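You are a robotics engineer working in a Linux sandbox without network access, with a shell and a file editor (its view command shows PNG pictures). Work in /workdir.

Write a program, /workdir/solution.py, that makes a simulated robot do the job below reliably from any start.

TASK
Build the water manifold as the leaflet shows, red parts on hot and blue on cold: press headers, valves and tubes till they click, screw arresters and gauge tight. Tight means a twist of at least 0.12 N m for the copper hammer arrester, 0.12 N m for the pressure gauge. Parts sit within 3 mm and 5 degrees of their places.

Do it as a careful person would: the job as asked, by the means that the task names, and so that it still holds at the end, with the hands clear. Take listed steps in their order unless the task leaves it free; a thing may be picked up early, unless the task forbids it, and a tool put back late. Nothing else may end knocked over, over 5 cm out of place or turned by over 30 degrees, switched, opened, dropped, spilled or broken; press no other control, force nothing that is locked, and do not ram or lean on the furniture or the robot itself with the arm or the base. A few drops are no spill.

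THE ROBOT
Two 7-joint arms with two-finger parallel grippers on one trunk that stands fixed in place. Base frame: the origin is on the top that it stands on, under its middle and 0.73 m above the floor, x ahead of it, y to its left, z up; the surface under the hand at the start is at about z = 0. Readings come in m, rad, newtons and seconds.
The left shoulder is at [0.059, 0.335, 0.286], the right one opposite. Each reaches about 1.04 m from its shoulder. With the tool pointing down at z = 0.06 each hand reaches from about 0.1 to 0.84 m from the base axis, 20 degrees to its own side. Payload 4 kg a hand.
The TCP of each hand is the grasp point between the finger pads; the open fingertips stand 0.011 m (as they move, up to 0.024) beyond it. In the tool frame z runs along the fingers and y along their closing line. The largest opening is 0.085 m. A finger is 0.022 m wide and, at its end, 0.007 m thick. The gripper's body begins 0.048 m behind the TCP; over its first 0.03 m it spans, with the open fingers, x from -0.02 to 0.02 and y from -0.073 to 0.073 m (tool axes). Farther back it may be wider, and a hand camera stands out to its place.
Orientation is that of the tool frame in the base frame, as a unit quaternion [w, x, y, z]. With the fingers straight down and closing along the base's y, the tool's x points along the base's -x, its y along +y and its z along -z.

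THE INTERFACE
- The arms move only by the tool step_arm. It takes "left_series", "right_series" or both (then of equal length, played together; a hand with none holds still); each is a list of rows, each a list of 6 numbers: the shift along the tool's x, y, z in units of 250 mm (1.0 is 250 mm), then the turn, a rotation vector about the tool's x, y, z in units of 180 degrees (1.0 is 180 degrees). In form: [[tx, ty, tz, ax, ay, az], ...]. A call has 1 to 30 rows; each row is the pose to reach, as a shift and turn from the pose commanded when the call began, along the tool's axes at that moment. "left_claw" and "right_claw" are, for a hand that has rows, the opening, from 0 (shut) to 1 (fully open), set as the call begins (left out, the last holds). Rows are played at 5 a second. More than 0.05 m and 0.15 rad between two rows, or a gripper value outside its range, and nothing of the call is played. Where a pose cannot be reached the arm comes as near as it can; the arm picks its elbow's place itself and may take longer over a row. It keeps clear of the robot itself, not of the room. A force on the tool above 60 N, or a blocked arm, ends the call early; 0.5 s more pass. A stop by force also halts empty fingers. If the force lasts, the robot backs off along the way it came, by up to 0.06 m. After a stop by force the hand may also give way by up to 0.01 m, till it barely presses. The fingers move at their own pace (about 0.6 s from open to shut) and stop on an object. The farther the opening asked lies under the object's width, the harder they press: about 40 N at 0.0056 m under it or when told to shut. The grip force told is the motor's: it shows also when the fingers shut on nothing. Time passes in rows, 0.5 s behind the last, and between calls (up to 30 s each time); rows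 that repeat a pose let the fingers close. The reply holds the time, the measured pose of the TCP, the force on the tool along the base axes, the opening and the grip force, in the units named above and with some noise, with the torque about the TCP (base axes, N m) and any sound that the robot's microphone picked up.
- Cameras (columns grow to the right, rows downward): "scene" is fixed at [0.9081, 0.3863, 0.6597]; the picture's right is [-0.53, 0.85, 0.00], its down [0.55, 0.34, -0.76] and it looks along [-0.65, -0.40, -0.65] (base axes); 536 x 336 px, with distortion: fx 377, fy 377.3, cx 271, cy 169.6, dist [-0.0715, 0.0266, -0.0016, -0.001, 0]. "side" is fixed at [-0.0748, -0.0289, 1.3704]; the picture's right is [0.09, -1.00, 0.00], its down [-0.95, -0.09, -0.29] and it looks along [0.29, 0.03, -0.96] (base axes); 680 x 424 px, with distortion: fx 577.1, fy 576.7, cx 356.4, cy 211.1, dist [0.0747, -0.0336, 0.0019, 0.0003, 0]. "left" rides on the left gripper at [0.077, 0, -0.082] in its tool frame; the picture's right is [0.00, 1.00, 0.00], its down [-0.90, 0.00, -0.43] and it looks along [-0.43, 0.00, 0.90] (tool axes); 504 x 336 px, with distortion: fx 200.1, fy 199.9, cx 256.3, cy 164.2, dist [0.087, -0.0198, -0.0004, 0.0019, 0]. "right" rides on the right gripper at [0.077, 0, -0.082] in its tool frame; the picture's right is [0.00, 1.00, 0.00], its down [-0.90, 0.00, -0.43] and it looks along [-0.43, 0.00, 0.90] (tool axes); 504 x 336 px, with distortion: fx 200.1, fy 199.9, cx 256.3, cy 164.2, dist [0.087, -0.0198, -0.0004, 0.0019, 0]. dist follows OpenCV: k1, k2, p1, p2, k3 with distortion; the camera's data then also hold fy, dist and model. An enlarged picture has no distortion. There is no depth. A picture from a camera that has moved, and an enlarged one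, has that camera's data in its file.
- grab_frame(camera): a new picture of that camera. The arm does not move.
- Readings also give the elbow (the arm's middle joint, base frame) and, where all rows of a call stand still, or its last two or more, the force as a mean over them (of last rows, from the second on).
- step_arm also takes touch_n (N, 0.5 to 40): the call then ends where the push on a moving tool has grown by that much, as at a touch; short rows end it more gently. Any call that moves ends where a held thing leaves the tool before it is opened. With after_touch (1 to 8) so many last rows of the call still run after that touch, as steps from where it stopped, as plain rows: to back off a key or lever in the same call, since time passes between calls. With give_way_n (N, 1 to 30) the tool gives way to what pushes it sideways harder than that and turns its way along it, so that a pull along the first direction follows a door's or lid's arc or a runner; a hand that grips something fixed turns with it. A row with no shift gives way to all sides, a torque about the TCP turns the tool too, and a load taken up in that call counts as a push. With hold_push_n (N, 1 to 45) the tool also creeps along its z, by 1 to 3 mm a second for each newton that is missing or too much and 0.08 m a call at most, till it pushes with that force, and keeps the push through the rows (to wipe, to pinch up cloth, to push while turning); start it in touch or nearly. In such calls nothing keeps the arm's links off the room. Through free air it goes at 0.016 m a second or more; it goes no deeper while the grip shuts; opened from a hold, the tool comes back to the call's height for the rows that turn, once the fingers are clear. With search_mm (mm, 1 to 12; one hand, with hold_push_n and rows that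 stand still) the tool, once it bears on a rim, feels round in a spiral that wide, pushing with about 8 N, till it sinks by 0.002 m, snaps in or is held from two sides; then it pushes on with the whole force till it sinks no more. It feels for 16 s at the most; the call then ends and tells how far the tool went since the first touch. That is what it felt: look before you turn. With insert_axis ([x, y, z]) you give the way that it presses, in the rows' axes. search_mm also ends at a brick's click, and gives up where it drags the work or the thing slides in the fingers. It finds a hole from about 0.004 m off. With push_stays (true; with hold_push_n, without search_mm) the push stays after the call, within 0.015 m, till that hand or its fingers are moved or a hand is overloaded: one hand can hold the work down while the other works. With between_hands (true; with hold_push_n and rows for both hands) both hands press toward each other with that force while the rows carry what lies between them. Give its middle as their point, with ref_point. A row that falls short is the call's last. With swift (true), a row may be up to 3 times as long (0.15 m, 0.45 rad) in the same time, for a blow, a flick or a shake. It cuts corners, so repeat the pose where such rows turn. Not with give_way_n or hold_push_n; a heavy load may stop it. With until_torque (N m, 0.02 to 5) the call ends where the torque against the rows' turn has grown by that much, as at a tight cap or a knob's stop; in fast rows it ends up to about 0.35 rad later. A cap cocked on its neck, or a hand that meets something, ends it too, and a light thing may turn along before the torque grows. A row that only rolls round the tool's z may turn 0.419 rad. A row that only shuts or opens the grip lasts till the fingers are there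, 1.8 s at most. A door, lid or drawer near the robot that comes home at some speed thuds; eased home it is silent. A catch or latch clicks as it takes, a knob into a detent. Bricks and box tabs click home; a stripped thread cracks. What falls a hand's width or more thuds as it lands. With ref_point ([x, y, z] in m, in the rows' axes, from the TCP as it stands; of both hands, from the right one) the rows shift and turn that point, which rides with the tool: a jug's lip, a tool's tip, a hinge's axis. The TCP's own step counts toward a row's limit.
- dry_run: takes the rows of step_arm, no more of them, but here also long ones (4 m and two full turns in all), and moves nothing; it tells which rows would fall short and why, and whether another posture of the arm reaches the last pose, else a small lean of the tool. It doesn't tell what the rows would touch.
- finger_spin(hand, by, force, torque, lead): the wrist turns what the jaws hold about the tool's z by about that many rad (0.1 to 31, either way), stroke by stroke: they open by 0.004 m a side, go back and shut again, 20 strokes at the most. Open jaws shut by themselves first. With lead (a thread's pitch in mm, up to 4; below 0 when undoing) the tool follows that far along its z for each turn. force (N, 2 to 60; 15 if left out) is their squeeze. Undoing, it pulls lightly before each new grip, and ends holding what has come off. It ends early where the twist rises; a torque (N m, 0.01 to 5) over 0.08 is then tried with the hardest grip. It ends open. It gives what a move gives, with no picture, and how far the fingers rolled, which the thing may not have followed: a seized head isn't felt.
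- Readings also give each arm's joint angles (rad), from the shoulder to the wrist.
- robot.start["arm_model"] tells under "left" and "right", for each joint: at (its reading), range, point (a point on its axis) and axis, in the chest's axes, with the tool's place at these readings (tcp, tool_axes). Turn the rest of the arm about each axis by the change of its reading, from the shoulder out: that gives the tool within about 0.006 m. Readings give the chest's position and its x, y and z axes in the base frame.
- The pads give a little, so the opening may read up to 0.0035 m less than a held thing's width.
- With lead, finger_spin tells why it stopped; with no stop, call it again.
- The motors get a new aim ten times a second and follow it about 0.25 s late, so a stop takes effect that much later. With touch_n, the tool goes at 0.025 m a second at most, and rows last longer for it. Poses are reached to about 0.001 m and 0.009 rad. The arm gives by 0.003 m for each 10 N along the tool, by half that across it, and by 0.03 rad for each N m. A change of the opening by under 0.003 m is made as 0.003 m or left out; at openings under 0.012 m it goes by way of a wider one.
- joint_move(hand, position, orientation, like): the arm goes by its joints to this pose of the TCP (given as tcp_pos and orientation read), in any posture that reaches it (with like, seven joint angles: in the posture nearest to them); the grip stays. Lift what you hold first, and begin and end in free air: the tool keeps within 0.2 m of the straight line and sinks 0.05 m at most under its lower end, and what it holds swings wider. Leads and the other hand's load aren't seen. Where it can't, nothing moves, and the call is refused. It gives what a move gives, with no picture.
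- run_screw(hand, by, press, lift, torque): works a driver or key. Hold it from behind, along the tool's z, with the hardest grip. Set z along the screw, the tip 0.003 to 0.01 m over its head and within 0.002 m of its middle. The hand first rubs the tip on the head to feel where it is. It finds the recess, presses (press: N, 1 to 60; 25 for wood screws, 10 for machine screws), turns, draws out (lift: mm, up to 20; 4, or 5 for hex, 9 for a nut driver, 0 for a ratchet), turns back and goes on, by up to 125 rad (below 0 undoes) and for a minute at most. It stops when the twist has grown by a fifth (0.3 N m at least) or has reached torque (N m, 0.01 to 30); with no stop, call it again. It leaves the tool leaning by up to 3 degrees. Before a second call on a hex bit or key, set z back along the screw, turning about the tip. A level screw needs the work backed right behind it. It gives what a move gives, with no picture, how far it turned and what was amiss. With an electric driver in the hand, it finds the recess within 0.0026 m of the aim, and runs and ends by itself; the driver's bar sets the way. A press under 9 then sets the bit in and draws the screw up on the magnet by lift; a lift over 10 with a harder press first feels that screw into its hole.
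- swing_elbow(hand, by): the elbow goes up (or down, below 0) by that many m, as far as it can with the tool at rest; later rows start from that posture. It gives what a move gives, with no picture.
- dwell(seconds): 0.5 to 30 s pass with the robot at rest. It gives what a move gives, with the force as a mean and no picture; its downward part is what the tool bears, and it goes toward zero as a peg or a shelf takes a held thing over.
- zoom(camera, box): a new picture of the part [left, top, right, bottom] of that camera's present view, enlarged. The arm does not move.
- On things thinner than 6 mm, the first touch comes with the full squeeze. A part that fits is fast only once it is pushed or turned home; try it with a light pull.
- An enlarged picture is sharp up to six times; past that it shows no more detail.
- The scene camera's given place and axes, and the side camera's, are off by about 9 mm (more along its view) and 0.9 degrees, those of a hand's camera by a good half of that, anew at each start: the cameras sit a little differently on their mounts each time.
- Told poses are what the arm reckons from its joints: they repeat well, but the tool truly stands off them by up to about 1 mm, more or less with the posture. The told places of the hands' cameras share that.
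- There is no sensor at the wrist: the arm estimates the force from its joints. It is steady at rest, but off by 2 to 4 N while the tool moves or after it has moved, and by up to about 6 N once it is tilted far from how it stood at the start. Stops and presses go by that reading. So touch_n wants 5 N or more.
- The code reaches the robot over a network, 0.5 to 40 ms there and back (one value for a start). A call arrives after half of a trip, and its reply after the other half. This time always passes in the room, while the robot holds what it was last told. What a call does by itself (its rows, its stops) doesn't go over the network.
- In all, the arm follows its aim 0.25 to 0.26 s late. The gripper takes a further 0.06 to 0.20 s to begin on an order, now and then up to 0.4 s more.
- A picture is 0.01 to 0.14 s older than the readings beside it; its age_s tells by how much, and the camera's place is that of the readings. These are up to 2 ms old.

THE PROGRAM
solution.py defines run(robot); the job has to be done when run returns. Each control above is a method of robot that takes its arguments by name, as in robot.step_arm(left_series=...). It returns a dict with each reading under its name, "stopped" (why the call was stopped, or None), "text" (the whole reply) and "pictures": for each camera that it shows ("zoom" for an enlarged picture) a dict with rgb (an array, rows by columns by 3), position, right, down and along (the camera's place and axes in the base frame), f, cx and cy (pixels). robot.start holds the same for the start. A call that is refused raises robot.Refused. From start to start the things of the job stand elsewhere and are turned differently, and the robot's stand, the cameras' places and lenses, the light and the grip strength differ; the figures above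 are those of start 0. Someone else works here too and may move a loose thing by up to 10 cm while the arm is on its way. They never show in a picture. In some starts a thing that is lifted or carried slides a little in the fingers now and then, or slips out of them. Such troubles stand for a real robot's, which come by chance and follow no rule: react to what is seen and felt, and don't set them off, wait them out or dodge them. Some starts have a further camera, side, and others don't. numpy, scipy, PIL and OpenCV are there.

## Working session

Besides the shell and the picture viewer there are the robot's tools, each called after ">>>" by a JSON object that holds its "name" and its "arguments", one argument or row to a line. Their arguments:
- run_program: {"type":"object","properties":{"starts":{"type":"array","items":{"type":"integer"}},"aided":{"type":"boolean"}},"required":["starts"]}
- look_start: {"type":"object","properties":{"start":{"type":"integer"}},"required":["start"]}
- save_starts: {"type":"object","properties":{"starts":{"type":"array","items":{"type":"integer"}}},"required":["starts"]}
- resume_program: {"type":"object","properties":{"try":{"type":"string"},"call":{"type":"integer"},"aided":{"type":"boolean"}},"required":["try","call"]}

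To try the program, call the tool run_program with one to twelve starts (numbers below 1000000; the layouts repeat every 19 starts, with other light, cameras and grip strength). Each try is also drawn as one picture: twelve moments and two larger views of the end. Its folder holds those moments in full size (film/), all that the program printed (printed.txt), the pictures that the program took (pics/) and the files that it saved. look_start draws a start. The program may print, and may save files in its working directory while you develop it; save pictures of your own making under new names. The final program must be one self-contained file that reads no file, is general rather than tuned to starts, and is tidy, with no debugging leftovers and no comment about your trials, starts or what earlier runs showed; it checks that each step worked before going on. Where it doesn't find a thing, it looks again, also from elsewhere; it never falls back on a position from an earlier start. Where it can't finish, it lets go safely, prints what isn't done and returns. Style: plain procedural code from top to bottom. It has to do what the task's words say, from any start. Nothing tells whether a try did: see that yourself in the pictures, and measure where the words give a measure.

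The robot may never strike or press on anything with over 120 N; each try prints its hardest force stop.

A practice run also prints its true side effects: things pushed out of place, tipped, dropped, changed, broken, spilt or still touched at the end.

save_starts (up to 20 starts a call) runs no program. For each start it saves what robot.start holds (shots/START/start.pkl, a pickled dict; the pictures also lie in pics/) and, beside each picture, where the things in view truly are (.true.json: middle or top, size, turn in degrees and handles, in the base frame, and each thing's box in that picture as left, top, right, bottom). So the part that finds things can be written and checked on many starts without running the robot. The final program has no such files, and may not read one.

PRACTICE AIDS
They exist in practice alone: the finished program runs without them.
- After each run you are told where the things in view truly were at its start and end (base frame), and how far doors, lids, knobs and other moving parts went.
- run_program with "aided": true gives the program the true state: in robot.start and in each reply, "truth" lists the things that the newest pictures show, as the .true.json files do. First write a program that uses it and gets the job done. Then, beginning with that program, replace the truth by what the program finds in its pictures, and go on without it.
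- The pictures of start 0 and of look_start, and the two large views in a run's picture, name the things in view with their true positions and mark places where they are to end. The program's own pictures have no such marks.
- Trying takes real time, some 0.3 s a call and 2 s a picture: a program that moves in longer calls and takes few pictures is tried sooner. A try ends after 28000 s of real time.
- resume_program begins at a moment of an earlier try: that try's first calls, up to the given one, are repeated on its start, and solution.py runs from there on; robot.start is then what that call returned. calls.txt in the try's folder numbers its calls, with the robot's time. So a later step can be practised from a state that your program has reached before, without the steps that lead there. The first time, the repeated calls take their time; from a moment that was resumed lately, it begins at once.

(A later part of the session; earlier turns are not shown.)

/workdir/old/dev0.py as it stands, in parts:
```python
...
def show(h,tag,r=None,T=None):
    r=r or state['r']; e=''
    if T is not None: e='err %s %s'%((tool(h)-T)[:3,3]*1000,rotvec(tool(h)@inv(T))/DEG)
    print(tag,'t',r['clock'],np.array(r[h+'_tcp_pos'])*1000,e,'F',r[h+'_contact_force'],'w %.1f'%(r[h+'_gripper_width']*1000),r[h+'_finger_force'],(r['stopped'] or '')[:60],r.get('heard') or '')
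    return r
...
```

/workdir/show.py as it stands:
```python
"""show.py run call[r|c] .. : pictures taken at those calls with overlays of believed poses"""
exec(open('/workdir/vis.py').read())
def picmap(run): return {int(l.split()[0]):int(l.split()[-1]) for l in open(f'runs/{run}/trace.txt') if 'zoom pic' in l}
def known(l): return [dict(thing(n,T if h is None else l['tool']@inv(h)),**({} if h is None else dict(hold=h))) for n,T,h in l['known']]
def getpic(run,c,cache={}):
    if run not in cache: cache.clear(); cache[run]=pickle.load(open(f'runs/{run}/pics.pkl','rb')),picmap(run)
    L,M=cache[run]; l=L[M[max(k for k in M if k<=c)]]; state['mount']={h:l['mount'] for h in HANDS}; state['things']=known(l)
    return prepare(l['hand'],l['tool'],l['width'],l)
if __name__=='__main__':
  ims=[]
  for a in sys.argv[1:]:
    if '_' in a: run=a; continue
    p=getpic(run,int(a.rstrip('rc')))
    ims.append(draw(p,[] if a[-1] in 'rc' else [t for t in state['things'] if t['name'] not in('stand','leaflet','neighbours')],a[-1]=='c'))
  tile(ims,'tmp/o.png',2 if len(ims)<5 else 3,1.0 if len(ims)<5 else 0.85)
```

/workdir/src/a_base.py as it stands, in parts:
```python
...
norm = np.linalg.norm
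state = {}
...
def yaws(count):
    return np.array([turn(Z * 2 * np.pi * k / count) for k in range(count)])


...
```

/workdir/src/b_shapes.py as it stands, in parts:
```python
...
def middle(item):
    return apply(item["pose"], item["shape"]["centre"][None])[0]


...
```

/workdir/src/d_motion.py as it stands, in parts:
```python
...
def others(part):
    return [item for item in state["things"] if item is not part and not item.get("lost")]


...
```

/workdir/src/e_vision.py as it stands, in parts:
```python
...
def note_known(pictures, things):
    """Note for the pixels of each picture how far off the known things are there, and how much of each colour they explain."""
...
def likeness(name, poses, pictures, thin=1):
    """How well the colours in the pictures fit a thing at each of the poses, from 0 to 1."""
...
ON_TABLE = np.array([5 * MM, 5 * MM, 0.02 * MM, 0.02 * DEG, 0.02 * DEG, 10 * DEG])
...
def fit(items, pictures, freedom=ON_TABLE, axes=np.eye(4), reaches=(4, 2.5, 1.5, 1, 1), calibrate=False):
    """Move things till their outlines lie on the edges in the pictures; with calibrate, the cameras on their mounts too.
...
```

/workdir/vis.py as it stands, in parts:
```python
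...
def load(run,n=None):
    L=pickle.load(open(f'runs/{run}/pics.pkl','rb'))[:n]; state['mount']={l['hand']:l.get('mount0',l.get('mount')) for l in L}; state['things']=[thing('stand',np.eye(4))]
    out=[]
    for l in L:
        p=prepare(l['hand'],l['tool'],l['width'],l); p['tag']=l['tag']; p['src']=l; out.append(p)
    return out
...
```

```bash
cd /workdir && python - <<'E'
import json,glob,re
calls=[l.split() for l in open('runs/024_start5003/calls.txt')]
zs=[c for c in calls if c[3]=='zoom']
fs=sorted(glob.glob('runs/024_start5003/pics/*_zoom.json'))
print(len(zs),len(fs))
for c,f in zip(zs,fs):
    if 1050<float(c[1])<1600:
        j=json.load(open(f)); print(c[0],c[1],f[-13:-5],[round(v,3) for v in j['position']],[round(v,2) for v in j['along']])
E
awk '$2>1200 && $2<1480' runs/024_start5003/calls.txt | tr '\n' ';'
```

```text
114 114
369 1073.5 405_zoom [0.541, -0.072, 0.183] [-0.42, -0.07, -0.9]
377 1089.0 414_zoom [0.323, 0.265, 0.218] [-0.0, -0.43, -0.9]
388 1105.6 425_zoom [0.16, 0.238, 0.179] [-0.11, 0.4, -0.91]
410 1159.7 451_zoom [0.156, 0.222, 0.181] [-0.15, -0.41, -0.9]
417 1171.5 458_zoom [0.237, 0.127, 0.217] [-0.0, -0.43, -0.9]
427 1190.9 468_zoom [0.045, 0.119, 0.147] [0.02, 0.43, -0.9]
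435 1203.4 477_zoom [0.136, 0.114, 0.305] [0.33, 0.28, -0.9]
436 1203.4 478_zoom [0.136, 0.114, 0.305] [0.33, 0.28, -0.9]
438 1214.9 480_zoom [0.24, 0.191, 0.28] [-0.65, 0.0, -0.76]
439 1214.9 481_zoom [0.24, 0.191, 0.28] [-0.65, 0.0, -0.76]
441 1223.4 483_zoom [0.118, 0.163, 0.306] [-0.07, -0.42, -0.9]
442 1223.5 484_zoom [0.118, 0.163, 0.305] [-0.07, -0.42, -0.9]
445 1232.0 487_zoom [0.21, 0.252, 0.081] [-0.59, -0.7, -0.42]
458 1270.9 501_zoom [-0.016, 0.13, 0.193] [0.3, 0.05, -0.95]
467 1286.5 510_zoom [0.218, 0.163, 0.306] [0.21, -0.37, -0.9]
468 1286.6 511_zoom [0.218, 0.163, 0.305] [0.21, -0.37, -0.9]
470 1291.9 513_zoom [0.124, 0.121, 0.305] [0.33, 0.28, -0.9]
471 1292.0 514_zoom [0.124, 0.121, 0.305] [0.33, 0.28, -0.9]
473 1302.8 516_zoom [0.224, 0.086, 0.305] [-0.4, -0.14, -0.9]
474 1302.8 517_zoom [0.224, 0.086, 0.305] [-0.4, -0.14, -0.9]
477 1318.8 520_zoom [0.127, 0.257, 0.161] [0.2, -0.17, -0.96]
490 1357.3 534_zoom [0.199, 0.246, 0.101] [-0.41, -0.71, -0.57]
503 1422.3 548_zoom [0.119, 0.197, 0.172] [-0.48, -0.28, -0.83]
510 1437.8 555_zoom [0.235, 0.194, 0.206] [0.01, -0.55, -0.83]
522 1455.9 567_zoom [0.374, 0.3, 0.179] [-0.12, 0.22, -0.97]
538 1509.6 584_zoom [0.505, 0.235, 0.181] [-0.38, 0.21, -0.9]
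546 1525.3 592_zoom [0.236, 0.237, 0.218] [-0.0, -0.43, -0.9]
557 1547.0 603_zoom [0.262, -0.305, 0.221] [0.22, 0.37, -0.9]
566 1563.5 612_zoom [0.367, 0.011, 0.286] [-0.22, 0.37, -0.9]
568 1564.4 614_zoom [0.368, 0.011, 0.271] [-0.22, 0.37, -0.9]
579 1583.4 626_zoom [0.401, -0.173, 0.221] [-0.22, -0.37, -0.9]
587 1598.4 634_zoom [0.487, -0.02, 0.305] [-0.21, -0.37, -0.9]
588 1598.4 635_zoom [0.487, -0.02, 0.305] [-0.21, -0.37, -0.9]
432 1200.2 s joint_move;433 1201.5 s step_arm;434 1203.4 s joint_move;435 1203.4 s zoom;436 1203.4 s zoom;437 1214.9 s joint_move;438 1214.9 s zoom;439 1214.9 s zoom;440 1223.4 s joint_move;441 1223.4 s zoom;442 1223.5 s zoom;443 1228.9 s step_arm;444 1232.0 s joint_move;445 1232.0 s zoom;446 1232.8 s step_arm;447 1235.0 s step_arm;448 1236.1 s step_arm;449 1237.2 s step_arm;450 1252.1 s joint_move;451 1253.6 s joint_move;452 1255.6 s step_arm;453 1256.5 s step_arm;454 1258.0 s step_arm;455 1258.8 s step_arm;456 1269.8 s joint_move;457 1270.9 s step_arm;458 1270.9 s zoom;459 1271.7 s step_arm;460 1274.5 s step_arm;461 1275.9 s step_arm;462 1277.0 s step_arm;463 1281.5 s joint_move;464 1283.1 s joint_move;465 1284.8 s step_arm;466 1286.5 s joint_move;467 1286.5 s zoom;468 1286.6 s zoom;469 1291.9 s joint_move;470 1291.9 s zoom;471 1292.0 s zoom;472 1302.8 s joint_move;473 1302.8 s zoom;474 1302.8 s zoom;475 1311.7 s step_arm;476 1318.8 s joint_move;477 1318.8 s zoom;478 1319.7 s step_arm;479 1321.8 s step_arm;480 1323.5 s step_arm;481 1324.6 s step_arm;482 1345.5 s joint_move;483 1347.4 s step_arm;484 1348.3 s step_arm;485 1349.6 s step_arm;486 1351.6 s step_arm;487 1352.7 s step_arm;488 1356.4 s joint_move;489 1357.3 s step_arm;490 1357.3 s zoom;491 1358.1 s step_arm;492 1360.3 s step_arm;493 1361.9 s step_arm;494 1363.0 s step_arm;495 1371.7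 s joint_move;496 1374.9 s joint_move;497 1376.8 s step_arm;498 1377.8 s step_arm;499 1379.5 s step_arm;500 1380.3 s step_arm;501 1415.8 s joint_move;502 1422.2 s joint_move;503 1422.3 s zoom;504 1423.0 s step_arm;505 1425.8 s step_arm;506 1427.9 s step_arm;507 1429.0 s step_arm;508 1433.7 s joint_move;509 1437.8 s joint_move;510 1437.8 s zoom;511 1438.7 s step_arm;512 1440.6 s step_arm;513 1442.5 s step_arm;514 1443.2 s step_arm;515 1445.0 s step_arm;516 1446.5 s step_arm;517 1447.2 s step_arm;518 1449.0 s step_arm;519 1450.5 s step_arm;520 1454.8 s joint_move;521 1455.9 s step_arm;522 1455.9 s zoom;523 1456.7 s step_arm;524 1458.8 s step_arm;525 1460.3 s step_arm;526 1461.4 s step_arm;
```

```bash
cd /workdir && cat tile.py; python - <<'E'
import cv2,numpy as np
def sheet(run,ids,out,cols=3,s=1.0):
    ims=[]
    for i in ids:
        im=cv2.imread(f'runs/{run}/pics/{i:03d}_zoom.png'); im=cv2.resize(im,(520,347)); cv2.putText(im,str(i),(5,22),0,0.8,(0,255,255),2); ims.append(im)
    while len(ims)%cols: ims.append(ims[0]*0)
    cv2.imwrite(out,np.vstack([np.hstack(ims[k:k+cols]) for k in range(0,len(ims),cols)]))
sheet('024_start5003',[468,487,501,520,534,548,555,567,592],'tmp/o.png')
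E
```

```text
import sys, cv2, numpy as np
def tile(files, out, cols=2, scale=1.0, label=True):
    ims=[cv2.imread(f) if isinstance(f,str) else f for f in files]
    ims=[cv2.resize(i,None,fx=scale,fy=scale,interpolation=cv2.INTER_CUBIC if scale>1 else cv2.INTER_AREA) for i in ims]
    h=max(i.shape[0] for i in ims); w=max(i.shape[1] for i in ims)
    rows=(len(ims)+cols-1)//cols
    o=np.zeros((rows*h,cols*w,3),np.uint8)
    for k,i in enumerate(ims):
        r,c=divmod(k,cols); o[r*h:r*h+i.shape[0],c*w:c*w+i.shape[1]]=i
        if label and isinstance(files[k],str):
            t=files[k].split('/'); t=(t[-3][-9:]+' ' if len(t)>2 else '')+t[-1][:-4]
            cv2.putText(o,t,(c*w+3,r*h+12),0,0.42,(0,255,0),1)
    cv2.imwrite(out,o)
if __name__=='__main__':
    tile(sys.argv[4:],sys.argv[1],int(sys.argv[2]),float(sys.argv[3]))
```

View /workdir/tmp/o.png

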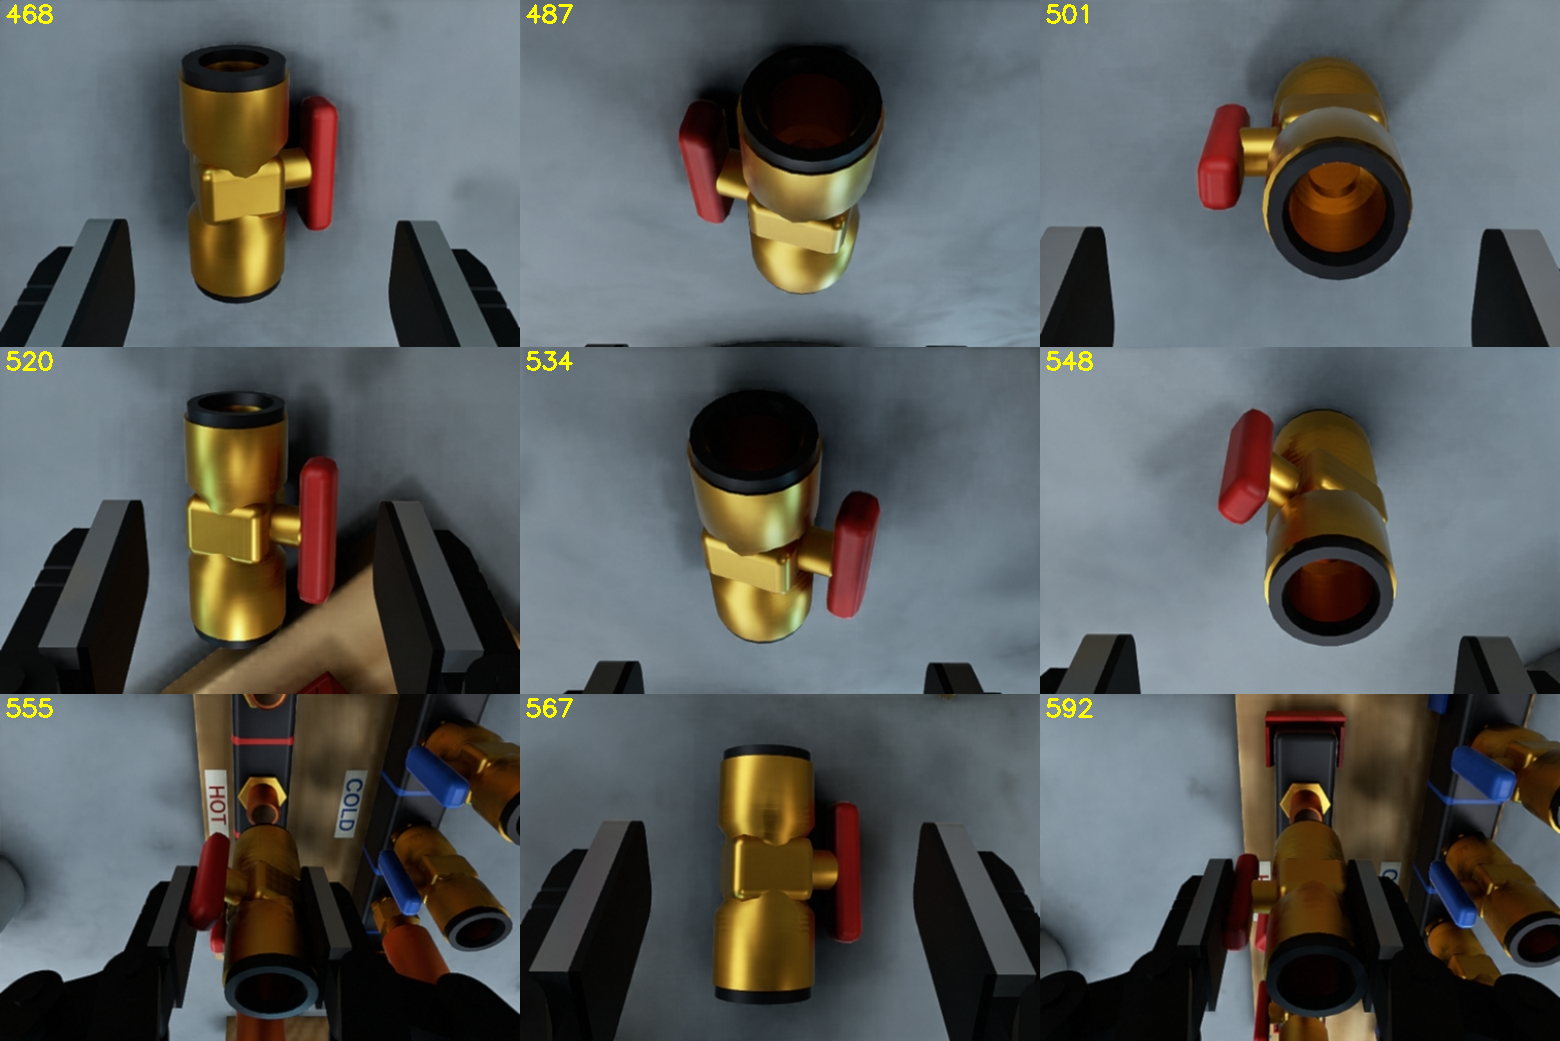

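```bash
cd /workdir && cat src/dev.py; cat vis.py; grep -n "#dev" src/*.py | cut -c1-190; cat t9.py
```

```text
import pickle, sys, time, warnings
warnings.filterwarnings('ignore', 'Gimbal')
np.set_printoptions(precision=3, suppress=True, linewidth=200)
LOG = []
VERBOSE = False
PICS = []
def log(*a):
    LOG.append('%4d ' % len(TRACE) + '%6.1f ' % state.get('readings', {}).get('clock', 0) + ' '.join(('%.3f' % x if isinstance(x, (float, np.floating)) else str(x)) for x in a))
def pp(T):
    return '(%.1f %.1f %.1f | %.1f %.1f %.1f)' % (*T[:3, 3] * 1000, *Rotation.from_matrix(T[:3, :3]).as_euler('ZYX', degrees=True))
def keep(hand, shot):
    PICS.append(dict(hand=hand, tool=tool(hand), f=shot['f'], cx=shot['cx'], cy=shot['cy'], width=float(reading(hand, 'gripper_width')), tag='', mount=state['mount'][hand].copy(), clock=state['readings']['clock'],
                     known=[(t['name'], t['pose'].copy(), t.get('hold')) for t in state['things'] if 'name' in t and not t.get('lost')], rgb=shot['rgb']))
TRACE = []
def trace(control, a, r):
    h = a.get('hand') or a.get('camera') or ('left' if 'left_series' in a else 'right')
    if control == 'zoom':
        TRACE.append('%4d zoom pic %d' % (len(TRACE) + 1, len(PICS))); return
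    opts = {k: (round(v, 3) if isinstance(v, float) else v) for k, v in a.items() if not isinstance(v, list) and k != 'hand'}
    extra = [l for l in r['text'].split('\n') if not l.startswith(('left_', 'right_', 'chest', 'clock', 'left joints', 'right joints', 'stops so far', 'stopped', 'truth'))]
    TRACE.append('%4d %6.1f %s %s %s %s F%s w%.1f %s %s' % (len(TRACE) + 1, r['clock'], control[:6], h[0], opts or '', pp(tool(h)), r[h + '_contact_force'], r[h + '_gripper_width'] * 1000, (r['stopped'] or '')[:110], ' '.join(extra)[:250]))
def dump():
    open('log.txt', 'w').write('\n'.join(LOG) + '\n')
    open('trace.txt', 'w').write('\n'.join(TRACE) + '\n')
    pickle.dump(PICS, open('pics.pkl', 'wb'))
    pickle.dump(SNAPS, open('snaps.pkl', 'wb'))
SNAPS = []
TRUTH = {}
def error(item):
    """nearest true thing of that kind in the newest truth"""
    T = [t for t in state['readings'].get('truth') or [] if item['kind'] in t['name']]
    if not T: return ''
    c = corners(item); m = (apply(item['pose'], item['shape']['centre'][None]))[0]
    t = min(T, key=lambda t: norm(np.array(t['centre']) - m))
    return 'E[%.1f %.1f %.1f y%.0f t%.0f z%s]' % (*(m - t['centre']) * 1000, t['yaw'], t['tilt'], [round(v * 1000) for v in t['foot_top_z']])
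RESUME = None
def snap(extra=None):
    for t in state['things']:
        if 'name' in t and t['shape'] is SHAPES['rack']: t['name'] = 'rack'
    slim = [{k: v for k, v in t.items() if k != 'shape'} for t in state['things']]
    idx = {id(t): i for i, t in enumerate(state['things'])}
    SNAPS.append(pickle.dumps(dict(call=len(TRACE), things=slim, done={k: idx[id(v)] for k, v in state['done'].items()}, mount=state['mount'], aim=state['aim'], hand=state.get('hand'), extra=extra,
        readings={k: v for k, v in state['readings'].items() if k.startswith(('left_', 'right_', 'clock'))})))
def unsnap(S):
    state['things'] = [dict(t, shape=SHAPES[t['name']]) for t in S['things']]
    state['done'] = {k: state['things'][i] for k, i in S['done'].items()}; state['board'] = state['things'][1]
    state.update(mount=S['mount'], aim=S['aim'])
    if S['hand']: state['hand'] = S['hand']
def restore(stage):
    if RESUME:
        S = pickle.loads(RESUME)
        if stage == 0: state['robot'].start['pictures'].update(S['lens']); return
        done = state['done']; unsnap(S); done.update(state['done']); state['done'] = done; TRACE.extend([''] * S['call'])
def resume_build(done):
    for label, name, seat, place in leaflet_steps():
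        if label not in done: done[label] = mount(name, done[seat], place)
import pickle,sys,glob,os
os.chdir('/workdir')
for f in sorted(glob.glob('src/[a-h]_*.py'))+['src/dev.py']: exec(compile(open(f).read(),f,'exec'))
from tile import tile
from truths import truth
def load(run,n=None):
    L=pickle.load(open(f'runs/{run}/pics.pkl','rb'))[:n]; state['mount']={l['hand']:l.get('mount0',l.get('mount')) for l in L}; state['things']=[thing('stand',np.eye(4))]
    out=[]
    for l in L:
        p=prepare(l['hand'],l['tool'],l['width'],l); p['tag']=l['tag']; p['src']=l; out.append(p)
    return out
def draw(p,things=(),cls=False):
    im=np.ascontiguousarray(p['raw'][:,:,::-1])
    if cls:
        pal=dict(red=(0,0,255),copper=(0,110,255),brass=(0,255,255),wood=(0,120,0),blue=(255,0,0),dark=(120,0,120),white=(255,255,255))
        st=np.stack([p['colours'][k]*(0.6 if k in('table','wood') else 1) for k in pal],-1)
        im=(np.array(list(pal.values()))[st.argmax(-1)]*np.stack([p['colours'][k] for k in pal],-1).max(-1)[...,None]/255).astype(np.uint8)
    for t in things:
        for s in t['shape']['solids']:
            h=cv2.convexHull((project(p,apply(t['pose'],s['points'])).clip(-2000,2000)*16).astype(np.int32))
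            cv2.polylines(im,[h],True,(0,255,0),1,cv2.LINE_AA,4)
    return im
src/d_motion.py:10:    trace(control, arguments, reply)  #dev
src/d_motion.py:203:            log("refused", hand, here, there, sys.exc_info()[1])  #dev
src/d_motion.py:210:    snap(dict(hand=hand, pose=pose, then=then, load=load and load["name"]))  #dev
src/e_vision.py:38:    picture.update(raw=shot["rgb"], cx=shot["cx"], cy=shot["cy"], width=width)  #dev
src/e_vision.py:49:    keep(hand, shot)  #dev
src/f_find.py:123:            item["dev"] = np.round([score, strength.sum() / (len(strength) + 30), len(strength)], 2)  #dev
src/f_find.py:136:        if VERBOSE: log("   cand", name, item["rating"], item["dev"], gap * 1000, pp(item["pose"]))  #dev
src/f_find.py:139:            log("found", name, item["rating"], pp(item["pose"]), item["dev"])  #dev
src/f_find.py:188:            log("board", score, in_sight.mean(), pp(pose))  #dev
src/f_find.py:247:            log("leaflet", pp(inv(board["pose"]) @ state["things"][-1]["pose"]))  #dev
src/f_find.py:256:        log("survey", pp(board["pose"]), [pp(state["mount"][h]) for h in HANDS], wanted)  #dev
src/h_job.py:50:    log("measure", part["name"], share, score, pp(inv(before) @ part["pose"]), error(part))  #dev
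src/h_job.py:64:    log("sightings", [(round(item["rating"], 2), perched(item), error(item)) for item in found])  #dev
src/h_job.py:91:    log("found again", part["name"], perched(part), pp(pose), error(part))  #dev
src/h_job.py:118:    log("grip", part["name"], width * 1000, error(part))  #dev
src/h_job.py:147:    log("hold", np.round([v[0] for v in views], 2), pp(inv(expected) @ part["pose"]), error(part))  #dev
src/h_job.py:161:    log("set down", part["name"], height * 1000)  #dev
src/h_job.py:200:    log("pressed", force, state["readings"].get("heard"), pp(tool(hand)), reading(hand, "contact_force"))  #dev
src/h_job.py:211:    log("line up", np.round(shares, 2), (part["pose"] - before[0])[:2, 3] * 1000, (seat["pose"] - before[1])[:2, 3] * 1000)  #dev
src/h_job.py:226:        log("seat", seat["name"], share, pp(inv(known) @ seat["pose"]), error(seat))  #dev
src/h_job.py:236:        log("touch", part["name"], pp(inv(goal) @ tool(hand) @ inv(part["hold"])))  #dev
src/h_job.py:239:            log("searched", pp(inv(goal) @ tool(hand) @ inv(part["hold"])))  #dev
src/h_job.py:252:        log("spin", reply["stopped"], reply.get("fingers rolled"), pp(tool(hand)))  #dev
src/h_job.py:267:    log("fingertips", height * 1000)  #dev
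src/h_job.py:287:            log("straighten", angle / DEG, state["readings"]["stopped"], reading(hand, "moment"))  #dev
src/h_job.py:315:    log("fastened", part["name"], not part["loose"], error(part))  #dev
src/h_job.py:320:    log("move", part["name"], move_["aim"], move_["hand"], move_["cost"], pp(move_["grasp"]), "->", pp(move_["goal"]))  #dev
src/h_job.py:337:        log("TROUBLE", trouble)  #dev
src/h_job.py:361:        snap()  #dev
src/h_job.py:411:    if done: return resume_build(done)  #dev
src/h_job.py:441:    state["done"] = done  #dev
src/h_job.py:442:    restore(0)  #dev
src/h_job.py:444:    restore(1)  #dev
src/h_job.py:449:    finally: dump()  #dev
src/h_job.py:453:    dump()  #dev
"""t9.py run name firstcall lastcall : offline recognise + plan"""
exec(open('/workdir/show.py').read().split("if __name__")[0])
VERBOSE=True
run,c0,c1=sys.argv[1],int(sys.argv[2]),int(sys.argv[3])
P=[getpic(run,c) for c in picmap(run) if c0<=c<=c1]
S=[s for s in map(pickle.loads,pickle.load(open(f'runs/{run}/snaps.pkl','rb'))) if s['call']<=c0 and not s.get('extra')][-1]
unsnap(S); state['readings']=S['readings']
part=[t for t in state['things'] if t.get('lost')][0]
if 'rack' in sys.argv: part['homes']=[shift(0.2395,-0.2384,0.006)]
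spots=apply(state['board']['pose'],grid(*TABLE)); point=middle(part)*[1,1,0]
t0=time.time(); f=recognise(part,P,spots[norm(spots-point,axis=1)<0.16],0.2); print('\n'.join(LOG),time.time()-t0)
if f:
    part.update(pose=f['pose'],perched=perched(f),lost=False)
    if 'plan' in sys.argv:
        for planner in (plan_standing,plan_shifting,plan_pushing,plan_fetching):
            t0=time.time(); m=planner(part,state['board']['pose']@shift(-0.043,0.03,0.052)); print(planner.__name__,m['cost'],m.get('hand'),m.get('width'),'grasp' in m and pp(m['grasp']),'%.0fs'%(time.time()-t0))
tile([draw(p,[f] if f else []) for p in P[:6]],'tmp/o.png',3,0.85)
```

```bash
cd /workdir && ls runs | tr '\n' ' '; sed -n 60,110p runs/023_start1/log.txt | cut -c1-220; sed -n 200,215p runs/023_start1/trace.txt | cut -c1-220; df -h /workdir | tail -1
```

```text
002_start0 003_start0 004_start0 005_start0 007_start0 008_start0 008_start19 008_start38 009_start0 009_start38 010_start0 011_start12 011_start15 011_start2 011_start24 011_start37 011_start4 012_start0 013_start0 014_start0 015_start0 016_start0 017_start0 017_start12 017_start2 017_start4 017_start6 017_start9 018_start0 018_start15 018_start2 018_start4 018_start6 018_start9 019_start0 019_start15 019_start2 019_start4 019_start6 019_start9 020_start0 021_start0 022_start12 022_start13 022_start18 022_start2 022_start6 022_start9 023_start1 023_start10 023_start11 023_start14 023_start16 023_start17 023_start18 023_start3 023_start5 023_start7 023_start8 024_start5000 024_start5001 024_start5002 024_start5003 024_start5004 024_start5005 024_start5006 024_start5007 024_start5008 024_start5009  157  509.3 grip arrester 26.800 E[-0.1 -0.2 -0.2 y-80 t0 z[0, 100]]
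 162  519.4 hold [0.87 0.75 0.62] (-0.0 -0.0 0.0 | 0.0 0.0 -0.0) E[0.4 0.3 -0.5 y-119 t0 z[84, 184]]
 162  519.4 seat red header 0.772 (0.6 0.4 0.0 | 0.0 -0.0 -0.0) E[0.2 0.3 -0.5 y-90 t0 z[18, 69]]
 164  521.7 touch arrester (-0.2 -0.3 5.5 | 0.2 -0.3 -0.2)
 165  582.9 spin None 14.835 (241.9 -55.8 152.6 | 79.4 0.3 179.6)
 166  620.1 spin the twist at the wrist rose to the torque asked for 3.822 (242.0 -55.3 151.8 | -95.4 -0.6 -179.6)
 168  622.1 fastened arrester True E[0.3 0.8 -0.3 y-117 t0 z[52, 152]]
 168  622.1 move blue valve table left 7.380 (108.0 -128.6 27.5 | -45.0 20.0 180.0) -> (457.6 77.7 12.7 | -130.0 17.0 90.0)
 172  631.1 measure blue valve 0.906 0.946 (0.6 0.2 -0.3 | 0.0 -0.3 0.1) E[-0.5 0.1 -0.2 y-135 t90 z[-7, 28]]
 175  635.5 grip blue valve 38.000 E[-0.5 -0.9 -0.2 y-135 t90 z[-7, 28]]
 182  653.6 set down blue valve -0.123
 184  656.0 move blue valve table left 2.634 (426.1 96.3 27.5 | 140.0 20.0 180.0) -> (434.6 97.0 0.0 | 160.0 0.0 0.0)
 188  664.7 measure blue valve 0.904 0.902 (-1.2 -0.4 0.2 | 0.0 -0.0 0.0) E[0.5 0.5 -0.2 y-130 t90 z[-7, 28]]
 191  669.3 grip blue valve 38.000 E[-0.5 -0.5 -0.2 y-130 t90 z[-7, 28]]
 197  684.3 set down blue valve 0.285
 199  686.9 move blue valve place left 0.283 (428.8 99.1 45.0 | -110.0 0.0 -180.0) -> (328.0 28.0 52.0 | 180.0 0.0 -0.0)
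 204  702.7 measure blue valve 0.922 0.897 (-0.6 -1.1 0.0 | 1.1 -0.0 -0.0) E[-0.3 0.9 0.0 y-109 t0 z[0, 60]]
 207  707.4 grip blue valve 38.000 E[-0.3 0.9 0.0 y-109 t1 z[0, 61]]
 211  715.3 hold [0.79 0.65 0.61] (-0.0 0.0 -0.0 | -0.0 0.0 -0.0) E[-0.3 0.0 -0.3 y-90 t1 z[91, 151]]
 211  715.3 seat blue header 0.750 (0.2 -0.1 -0.0 | -0.0 -0.0 -0.0) E[0.2 1.0 -0.5 y-90 t0 z[18, 69]]
 213  718.2 touch blue valve (0.4 0.3 1.5 | -0.1 -0.1 -0.1)
 214  720.1 pressed 30 snap (321.6 27.3 98.4 | -90.2 0.3 179.8) [-7.2  4.8 29. ]
 220  727.4 fingertips 0.654
 221  729.3 pressed 38 snap (328.5 27.5 135.6 | -90.2 0.0 -179.8) [-8.1  8.2 38.3]
 223  730.9 fastened blue valve True E[-0.1 1.0 -0.0 y-90 t0 z[52, 112]]
 223  730.9 move blue valve table left 7.622 (99.3 -212.7 26.7 | 77.4 10.0 180.0) -> (411.6 146.3 12.7 | 50.0 17.0 90.0)
 228  758.6 measure blue valve 0.881 0.863 (-0.5 -0.2 0.7 | 0.0 0.1 -0.0) E[-0.9 0.1 -0.2 y-12 t90 z[-7, 28]]
 231  763.2 grip blue valve 38.000 E[0.1 0.1 -0.2 y-13 t90 z[-7, 28]]
 236  775.3 set down blue valve -0.035
 238  777.5 move blue valve table left 1.779 (448.8 122.9 26.9 | 140.0 -40.0 180.0) -> (434.6 127.0 0.0 | -40.0 0.0 0.0)
 243  785.2 measure blue valve 0.850 0.913 (-0.6 -0.2 1.1 | -0.0 -0.5 0.1) E[-0.2 0.2 -0.2 y49 t90 z[-7, 28]]
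 246  789.2 grip blue valve 38.000 E[0.8 0.2 -0.2 y49 t90 z[-7, 28]]
 251  804.0 set down blue valve 0.307
 253  806.6 move blue valve place left 0.449 (439.4 123.0 45.0 | 50.0 0.0 180.0) -> (328.2 83.0 52.0 | 180.0 0.0 -0.0)
 258  813.0 measure blue valve 0.904 0.894 (-1.2 -0.7 -0.0 | -0.2 0.0 -0.0) E[0.0 0.2 0.0 y51 t0 z[0, 60]]
 261  817.6 grip blue valve 38.000 E[0.0 -0.8 0.0 y51 t0 z[0, 60]]
 265  830.1 hold [0.84 0.73 0.44] (-0.0 0.0 -0.0 | -0.0 -0.0 0.0) E[-0.3 0.5 -0.3 y-89 t0 z[91, 151]]
 265  830.1 seat blue header 0.922 (-0.2 -0.8 0.0 | 0.0 -0.0 0.0) E[0.0 0.2 -0.5 y-90 t0 z[18, 69]]
 267  832.8 touch blue valve (0.3 0.3 1.4 | 0.0 -0.1 -0.2)
 268  834.8 pressed 30 snap (321.5 81.7 96.8 | -89.9 0.2 179.7) [-5.4  5.6 29.5]
 271  838.3 fastened blue valve True E[-0.2 0.2 0.0 y-89 t0 z[52, 112]]
 271  838.3 move blue valve table left 7.490 (295.4 -367.5 26.7 | -66.3 -10.0 180.0) -> (479.7 -229.0 12.6 | -150.0 17.0 90.0)
 276  847.4 measure blue valve 0.878 0.963 (0.8 0.3 -0.5 | -0.0 -0.3 0.1) E[-1.0 0.2 -0.2 y-156 t90 z[-7, 28]]
 279  852.0 grip blue valve 37.700 E[-1.0 -0.8 -0.2 y-157 t90 z[-7, 28]]
 283  860.9 set down blue valve 0.028
 285  863.3 move blue valve table left 2.664 (456.5 -200.7 27.5 | 120.0 20.0 180.0) -> (434.6 217.0 0.0 | 160.0 0.0 0.0)
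 289  874.4 measure blue valve 0.898 0.866 (-1.7 -0.5 0.0 | -0.0 0.3 -0.1) E[1.0 -0.2 -0.2 y-150 t90 z[-7, 28]]
 292  878.5 grip blue valve 38.000 E[-0.0 -0.2 -0.2 y-149 t90 z[-7, 28]]
 298  891.4 set down blue valve -0.111
 300  894.0 move blue valve place left 0.276 (428.7 219.1 45.0 | 70.0 0.0 -180.0) -> (328.1 137.2 52.0 | 180.0 0.0 -0.0)
 305  901.4 measure blue valve 0.878 0.928 (-1.2 -0.4 -0.0 | 2.1 0.0 0.0) E[-0.1 -0.1 0.0 y-109 t0 z[0, 60]]
 200  687.8 step_a l {'left_claw': 0.611} (428.0 83.5 97.7 | 87.1 -70.1 -179.9) F[1.7, 1.8, 2.2] w52.0  
 201  689.8 step_a l  (427.9 82.7 147.4 | 87.0 -70.0 -180.0) F[-0.6, 1.4, 1.4] w52.0  
 202  701.2 joint_ l  (429.0 99.3 190.8 | -109.7 -0.2 -180.0) F[-1.9, 0.5, 1.4] w52.0  
 203  702.7 step_a l  (428.7 98.8 100.6 | -109.7 -0.1 179.9) F[-0.1, 0.4, 1.6] w52.0  
 204 zoom pic 42
 205  703.5 step_a l  (429.9 99.5 101.0 | -109.0 -0.1 179.9) F[-1.7, -0.4, 1.7] w52.0  
 206  706.3 step_a l {'touch_n': 8} (429.7 100.1 44.5 | -109.0 -0.1 179.9) F[-0.1, 0.7, 2.9] w52.0  
 207  707.4 step_a l {'left_claw': 0.0} (429.4 100.1 45.3 | -109.0 -0.1 179.9) F[-0.4, 0.9, 1.7] w38.0  
 208  708.5 step_a l  (429.6 99.7 80.3 | -109.0 -0.1 179.9) F[-0.2, 1.3, -1.4] w38.0  
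 209  713.3 joint_ l  (402.8 81.3 150.4 | -104.3 0.0 -180.0) F[1.5, -0.2, -1.8] w38.0  
 210  715.3 joint_ l  (321.7 28.2 136.0 | -90.2 -0.3 -180.0) F[-1.5, 0.7, 0.3] w38.0  
 211 zoom pic 43
 212  716.3 step_a l  (321.4 28.7 120.7 | -90.2 -0.2 179.9) F[-0.5, 0.6, -1.5] w38.0  
 213  718.2 step_a l {'touch_n': 8} (321.6 27.7 98.8 | -90.2 0.1 179.9) F[-1.2, -0.2, 2.5] w38.0 stopped in row 2 (left hand): the force on the tool changed by as much as was asked; the commanded pose now li 
 214  720.1 step_a l {'hold_push_n': 30} (321.6 27.3 98.4 | -90.2 0.3 179.8) F[-7.2, 4.8, 29.0] w38.0  
 215  720.8 step_a l  (321.6 27.5 98.7 | -90.2 0.1 179.9) F[-1.9, 0.1, 5.5] w38.0  
/dev/vda        252G  5.0G   77G   7% /
```

```bash
cd /workdir && cat > t10.py <<'E'
"""handle yaw scan on recorded valve pictures"""
exec(open('/workdir/show.py').read().split("if __name__")[0])
import re
out=[]
for run in sys.argv[1:]:
    for l in open(f'runs/{run}/log.txt'):
        w=l.split()
        if len(w)<4: continue
        if w[2]=='grip': cur=' '.join(w[3:5])
        kind=None
        if w[2]=='hold' and cur.endswith('valve'): kind='hold'
        if w[2]=='measure' and w[4]=='valve' and ' t0 ' in l: kind='measure'
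        if not kind: continue
        p=getpic(run,int(w[0]))
        V=[t for t in state['things'] if t['kind']=='valve']
        part=[t for t in V if 'hold' in t][0] if kind=='hold' else min(V,key=lambda t:norm(middle(t)-p['tool'][:3,3]))
        if kind=='measure': fit([part],[p],ON_TABLE,reaches=(6,4,2.5,1.5,1))
        note_known([p],others(part))
        s=likeness(part['name'],part['pose']@yaws(180),[p])
        a=(np.arange(180)*2+180)%360-180
        near=a[s>s.max()-0.01]
        far=s[np.abs(a)>25].max()
        print(run,w[0],kind,'w%.1f'%(p['width']*1000),a[s.argmax()],'%.2f s0 %.2f'%(s.max(),s[0]),(near.min(),near.max()),'10deg %.2f %.2f'%(s[5],s[-5]),'20deg %.2f %.2f'%(s[10],s[-10]),'far %.2f'%far)
E
python t10.py 023_start1 023_start3 023_start14 022_start9 2>&1 | sed 's/np.int64//g'
```

```text
023_start1 204 measure w52.0 -4 0.91 s0 0.90 ((-4), (-4)) 10deg 0.79 0.86 20deg 0.65 0.79 far 0.80
023_start1 211 hold w38.0 -8 0.67 s0 0.66 ((-12), (0)) 10deg 0.59 0.66 20deg 0.59 0.60 far 0.58
023_start1 258 measure w52.0 0 0.89 s0 0.89 ((-4), (2)) 10deg 0.80 0.85 20deg 0.65 0.74 far 0.80
023_start1 265 hold w38.0 0 0.76 s0 0.76 ((-14), (0)) 10deg 0.64 0.72 20deg 0.59 0.66 far 0.63
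023_start1 305 measure w52.0 2 0.93 s0 0.93 ((-2), (2)) 10deg 0.78 0.82 20deg 0.71 0.69 far 0.79
023_start1 312 hold w38.0 -2 0.70 s0 0.68 ((-2), (-2)) 10deg 0.62 0.63 20deg 0.63 0.45 far 0.62
023_start1 344 measure w52.0 -4 0.88 s0 0.87 ((-4), (0)) 10deg 0.76 0.85 20deg 0.62 0.71 far 0.79
023_start1 351 hold w38.0 -16 0.66 s0 0.62 ((-16), (-16)) 10deg 0.56 0.64 20deg 0.57 0.58 far 0.63
023_start1 391 measure w52.0 2 0.91 s0 0.86 ((2), (2)) 10deg 0.76 0.82 20deg 0.70 0.71 far 0.77
023_start1 398 hold w38.0 -4 0.62 s0 0.59 ((-10), (-4)) 10deg 0.58 0.61 20deg 0.57 0.39 far 0.55
023_start1 426 measure w52.0 -4 0.90 s0 0.90 ((-4), (0)) 10deg 0.77 0.86 20deg 0.63 0.76 far 0.79
023_start1 435 hold w38.0 -14 0.76 s0 0.68 ((-16), (-14)) 10deg 0.61 0.72 20deg 0.62 0.69 far 0.64
023_start3 207 measure w51.5 -4 0.91 s0 0.88 ((-4), (-4)) 10deg 0.80 0.86 20deg 0.64 0.77 far 0.80
023_start3 217 hold w38.0 -16 0.60 s0 0.54 ((-16), (-14)) 10deg 0.51 0.59 20deg 0.49 0.56 far 0.53
023_start3 246 measure w52.0 2 0.91 s0 0.90 ((0), (2)) 10deg 0.78 0.80 20deg 0.71 0.69 far 0.78
023_start3 253 hold w38.0 88 0.55 s0 0.51 ((-4), (90)) 10deg 0.48 0.47 20deg 0.51 0.34 far 0.55
023_start3 294 measure w52.0 -4 0.89 s0 0.88 ((-4), (-2)) 10deg 0.78 0.84 20deg 0.64 0.69 far 0.79
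023_start3 301 hold w38.0 -14 0.76 s0 0.72 ((-16), (-14)) 10deg 0.59 0.74 20deg 0.58 0.67 far 0.67
023_start3 341 measure w52.0 -4 0.90 s0 0.88 ((-4), (-2)) 10deg 0.78 0.87 20deg 0.62 0.78 far 0.79
023_start3 350 hold w38.0 -94 0.61 s0 0.54 ((-94), (-94)) 10deg 0.57 0.57 20deg 0.56 0.52 far 0.61
023_start3 398 measure w52.0 -2 0.93 s0 0.89 ((-2), (-2)) 10deg 0.80 0.91 20deg 0.65 0.74 far 0.82
023_start3 406 hold w38.0 -16 0.65 s0 0.58 ((-16), (-16)) 10deg 0.52 0.61 20deg 0.55 0.55 far 0.55
023_start3 443 measure w52.0 -4 0.88 s0 0.87 ((-4), (-2)) 10deg 0.76 0.85 20deg 0.61 0.77 far 0.79
023_start3 452 hold w38.0 -14 0.67 s0 0.61 ((-16), (-14)) 10deg 0.61 0.62 20deg 0.57 0.59 far 0.57
023_start14 269 measure w51.9 -2 0.87 s0 0.85 ((-2), (2)) 10deg 0.77 0.83 20deg 0.63 0.67 far 0.78
023_start14 277 hold w38.1 -14 0.67 s0 0.67 ((-14), (0)) 10deg 0.63 0.67 20deg 0.61 0.60 far 0.56
023_start14 318 measure w51.9 0 0.86 s0 0.86 ((-4), (2)) 10deg 0.74 0.83 20deg 0.60 0.75 far 0.77
023_start14 326 hold w38.1 -16 0.73 s0 0.70 ((-16), (-12)) 10deg 0.66 0.71 20deg 0.61 0.63 far 0.58
023_start14 367 measure w51.9 0 0.89 s0 0.89 ((-4), (0)) 10deg 0.76 0.85 20deg 0.62 0.73 far 0.78
023_start14 375 hold w38.1 -14 0.81 s0 0.79 ((-16), (-2)) 10deg 0.70 0.80 20deg 0.63 0.68 far 0.71
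023_start14 414 measure w52.4 -4 0.87 s0 0.85 ((-4), (-2)) 10deg 0.74 0.81 20deg 0.61 0.73 far 0.77
023_start14 421 hold w38.1 -14 0.63 s0 0.61 ((-14), (18)) 10deg 0.62 0.62 20deg 0.59 0.53 far 0.60
023_start14 467 measure w51.9 -4 0.88 s0 0.87 ((-4), (-2)) 10deg 0.74 0.83 20deg 0.62 0.76 far 0.79
023_start14 476 hold w38.1 -16 0.67 s0 0.65 ((-16), (-12)) 10deg 0.59 0.65 20deg 0.60 0.61 far 0.60
023_start14 522 measure w51.9 -4 0.87 s0 0.86 ((-4), (-2)) 10deg 0.74 0.83 20deg 0.61 0.77 far 0.78
023_start14 531 hold w38.1 -16 0.74 s0 0.65 ((-16), (-16)) 10deg 0.65 0.69 20deg 0.60 0.58 far 0.63
022_start9 207 measure w52.0 2 0.92 s0 0.91 ((0), (2)) 10deg 0.78 0.86 20deg 0.70 0.66 far 0.77
022_start9 252 measure w52.0 0 0.92 s0 0.92 ((0), (2)) 10deg 0.77 0.79 20deg 0.72 0.70 far 0.79
022_start9 260 hold w37.9 -4 0.57 s0 0.56 ((-8), (90)) 10deg 0.57 0.50 20deg 0.54 0.37 far 0.57
022_start9 312 measure w51.6 -4 0.87 s0 0.86 ((-4), (0)) 10deg 0.73 0.82 20deg 0.63 0.74 far 0.76
022_start9 320 hold w37.9 -2 0.73 s0 0.70 ((-2), (-2)) 10deg 0.60 0.69 20deg 0.61 0.60 far 0.59
022_start9 362 measure w52.0 -4 0.87 s0 0.86 ((-4), (-2)) 10deg 0.76 0.83 20deg 0.62 0.76 far 0.77
022_start9 369 hold w37.9 -2 0.83 s0 0.82 ((-2), (0)) 10deg 0.69 0.76 20deg 0.66 0.65 far 0.69
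022_start9 411 measure w52.0 -2 0.84 s0 0.82 ((-2), (-2)) 10deg 0.72 0.80 20deg 0.59 0.65 far 0.76
022_start9 508 measure w52.0 0 0.92 s0 0.92 ((0), (0)) 10deg 0.76 0.84 20deg 0.70 0.69 far 0.78
022_start9 516 hold w37.9 20 0.65 s0 0.62 ((20), (20)) 10deg 0.56 0.52 20deg 0.65 0.42 far 0.56
022_start9 559 measure w52.0 -2 0.88 s0 0.87 ((-2), (0)) 10deg 0.76 0.83 20deg 0.61 0.67 far 0.77
022_start9 566 hold w37.9 8 0.65 s0 0.64 ((8), (8)) 10deg 0.62 0.62 20deg 0.61 0.53 far 0.57
022_start9 601 measure w52.0 -2 0.83 s0 0.82 ((-4), (-2)) 10deg 0.73 0.78 20deg 0.60 0.70 far 0.75
022_start9 610 hold w37.9 -16 0.66 s0 0.64 ((-16), (-10)) 10deg 0.62 0.66 20deg 0.58 0.55 far 0.60
```

```bash
cd /workdir && python show.py 023_start3 217 253 350 406 022_start9 516 566
```

```text
(no output)
```

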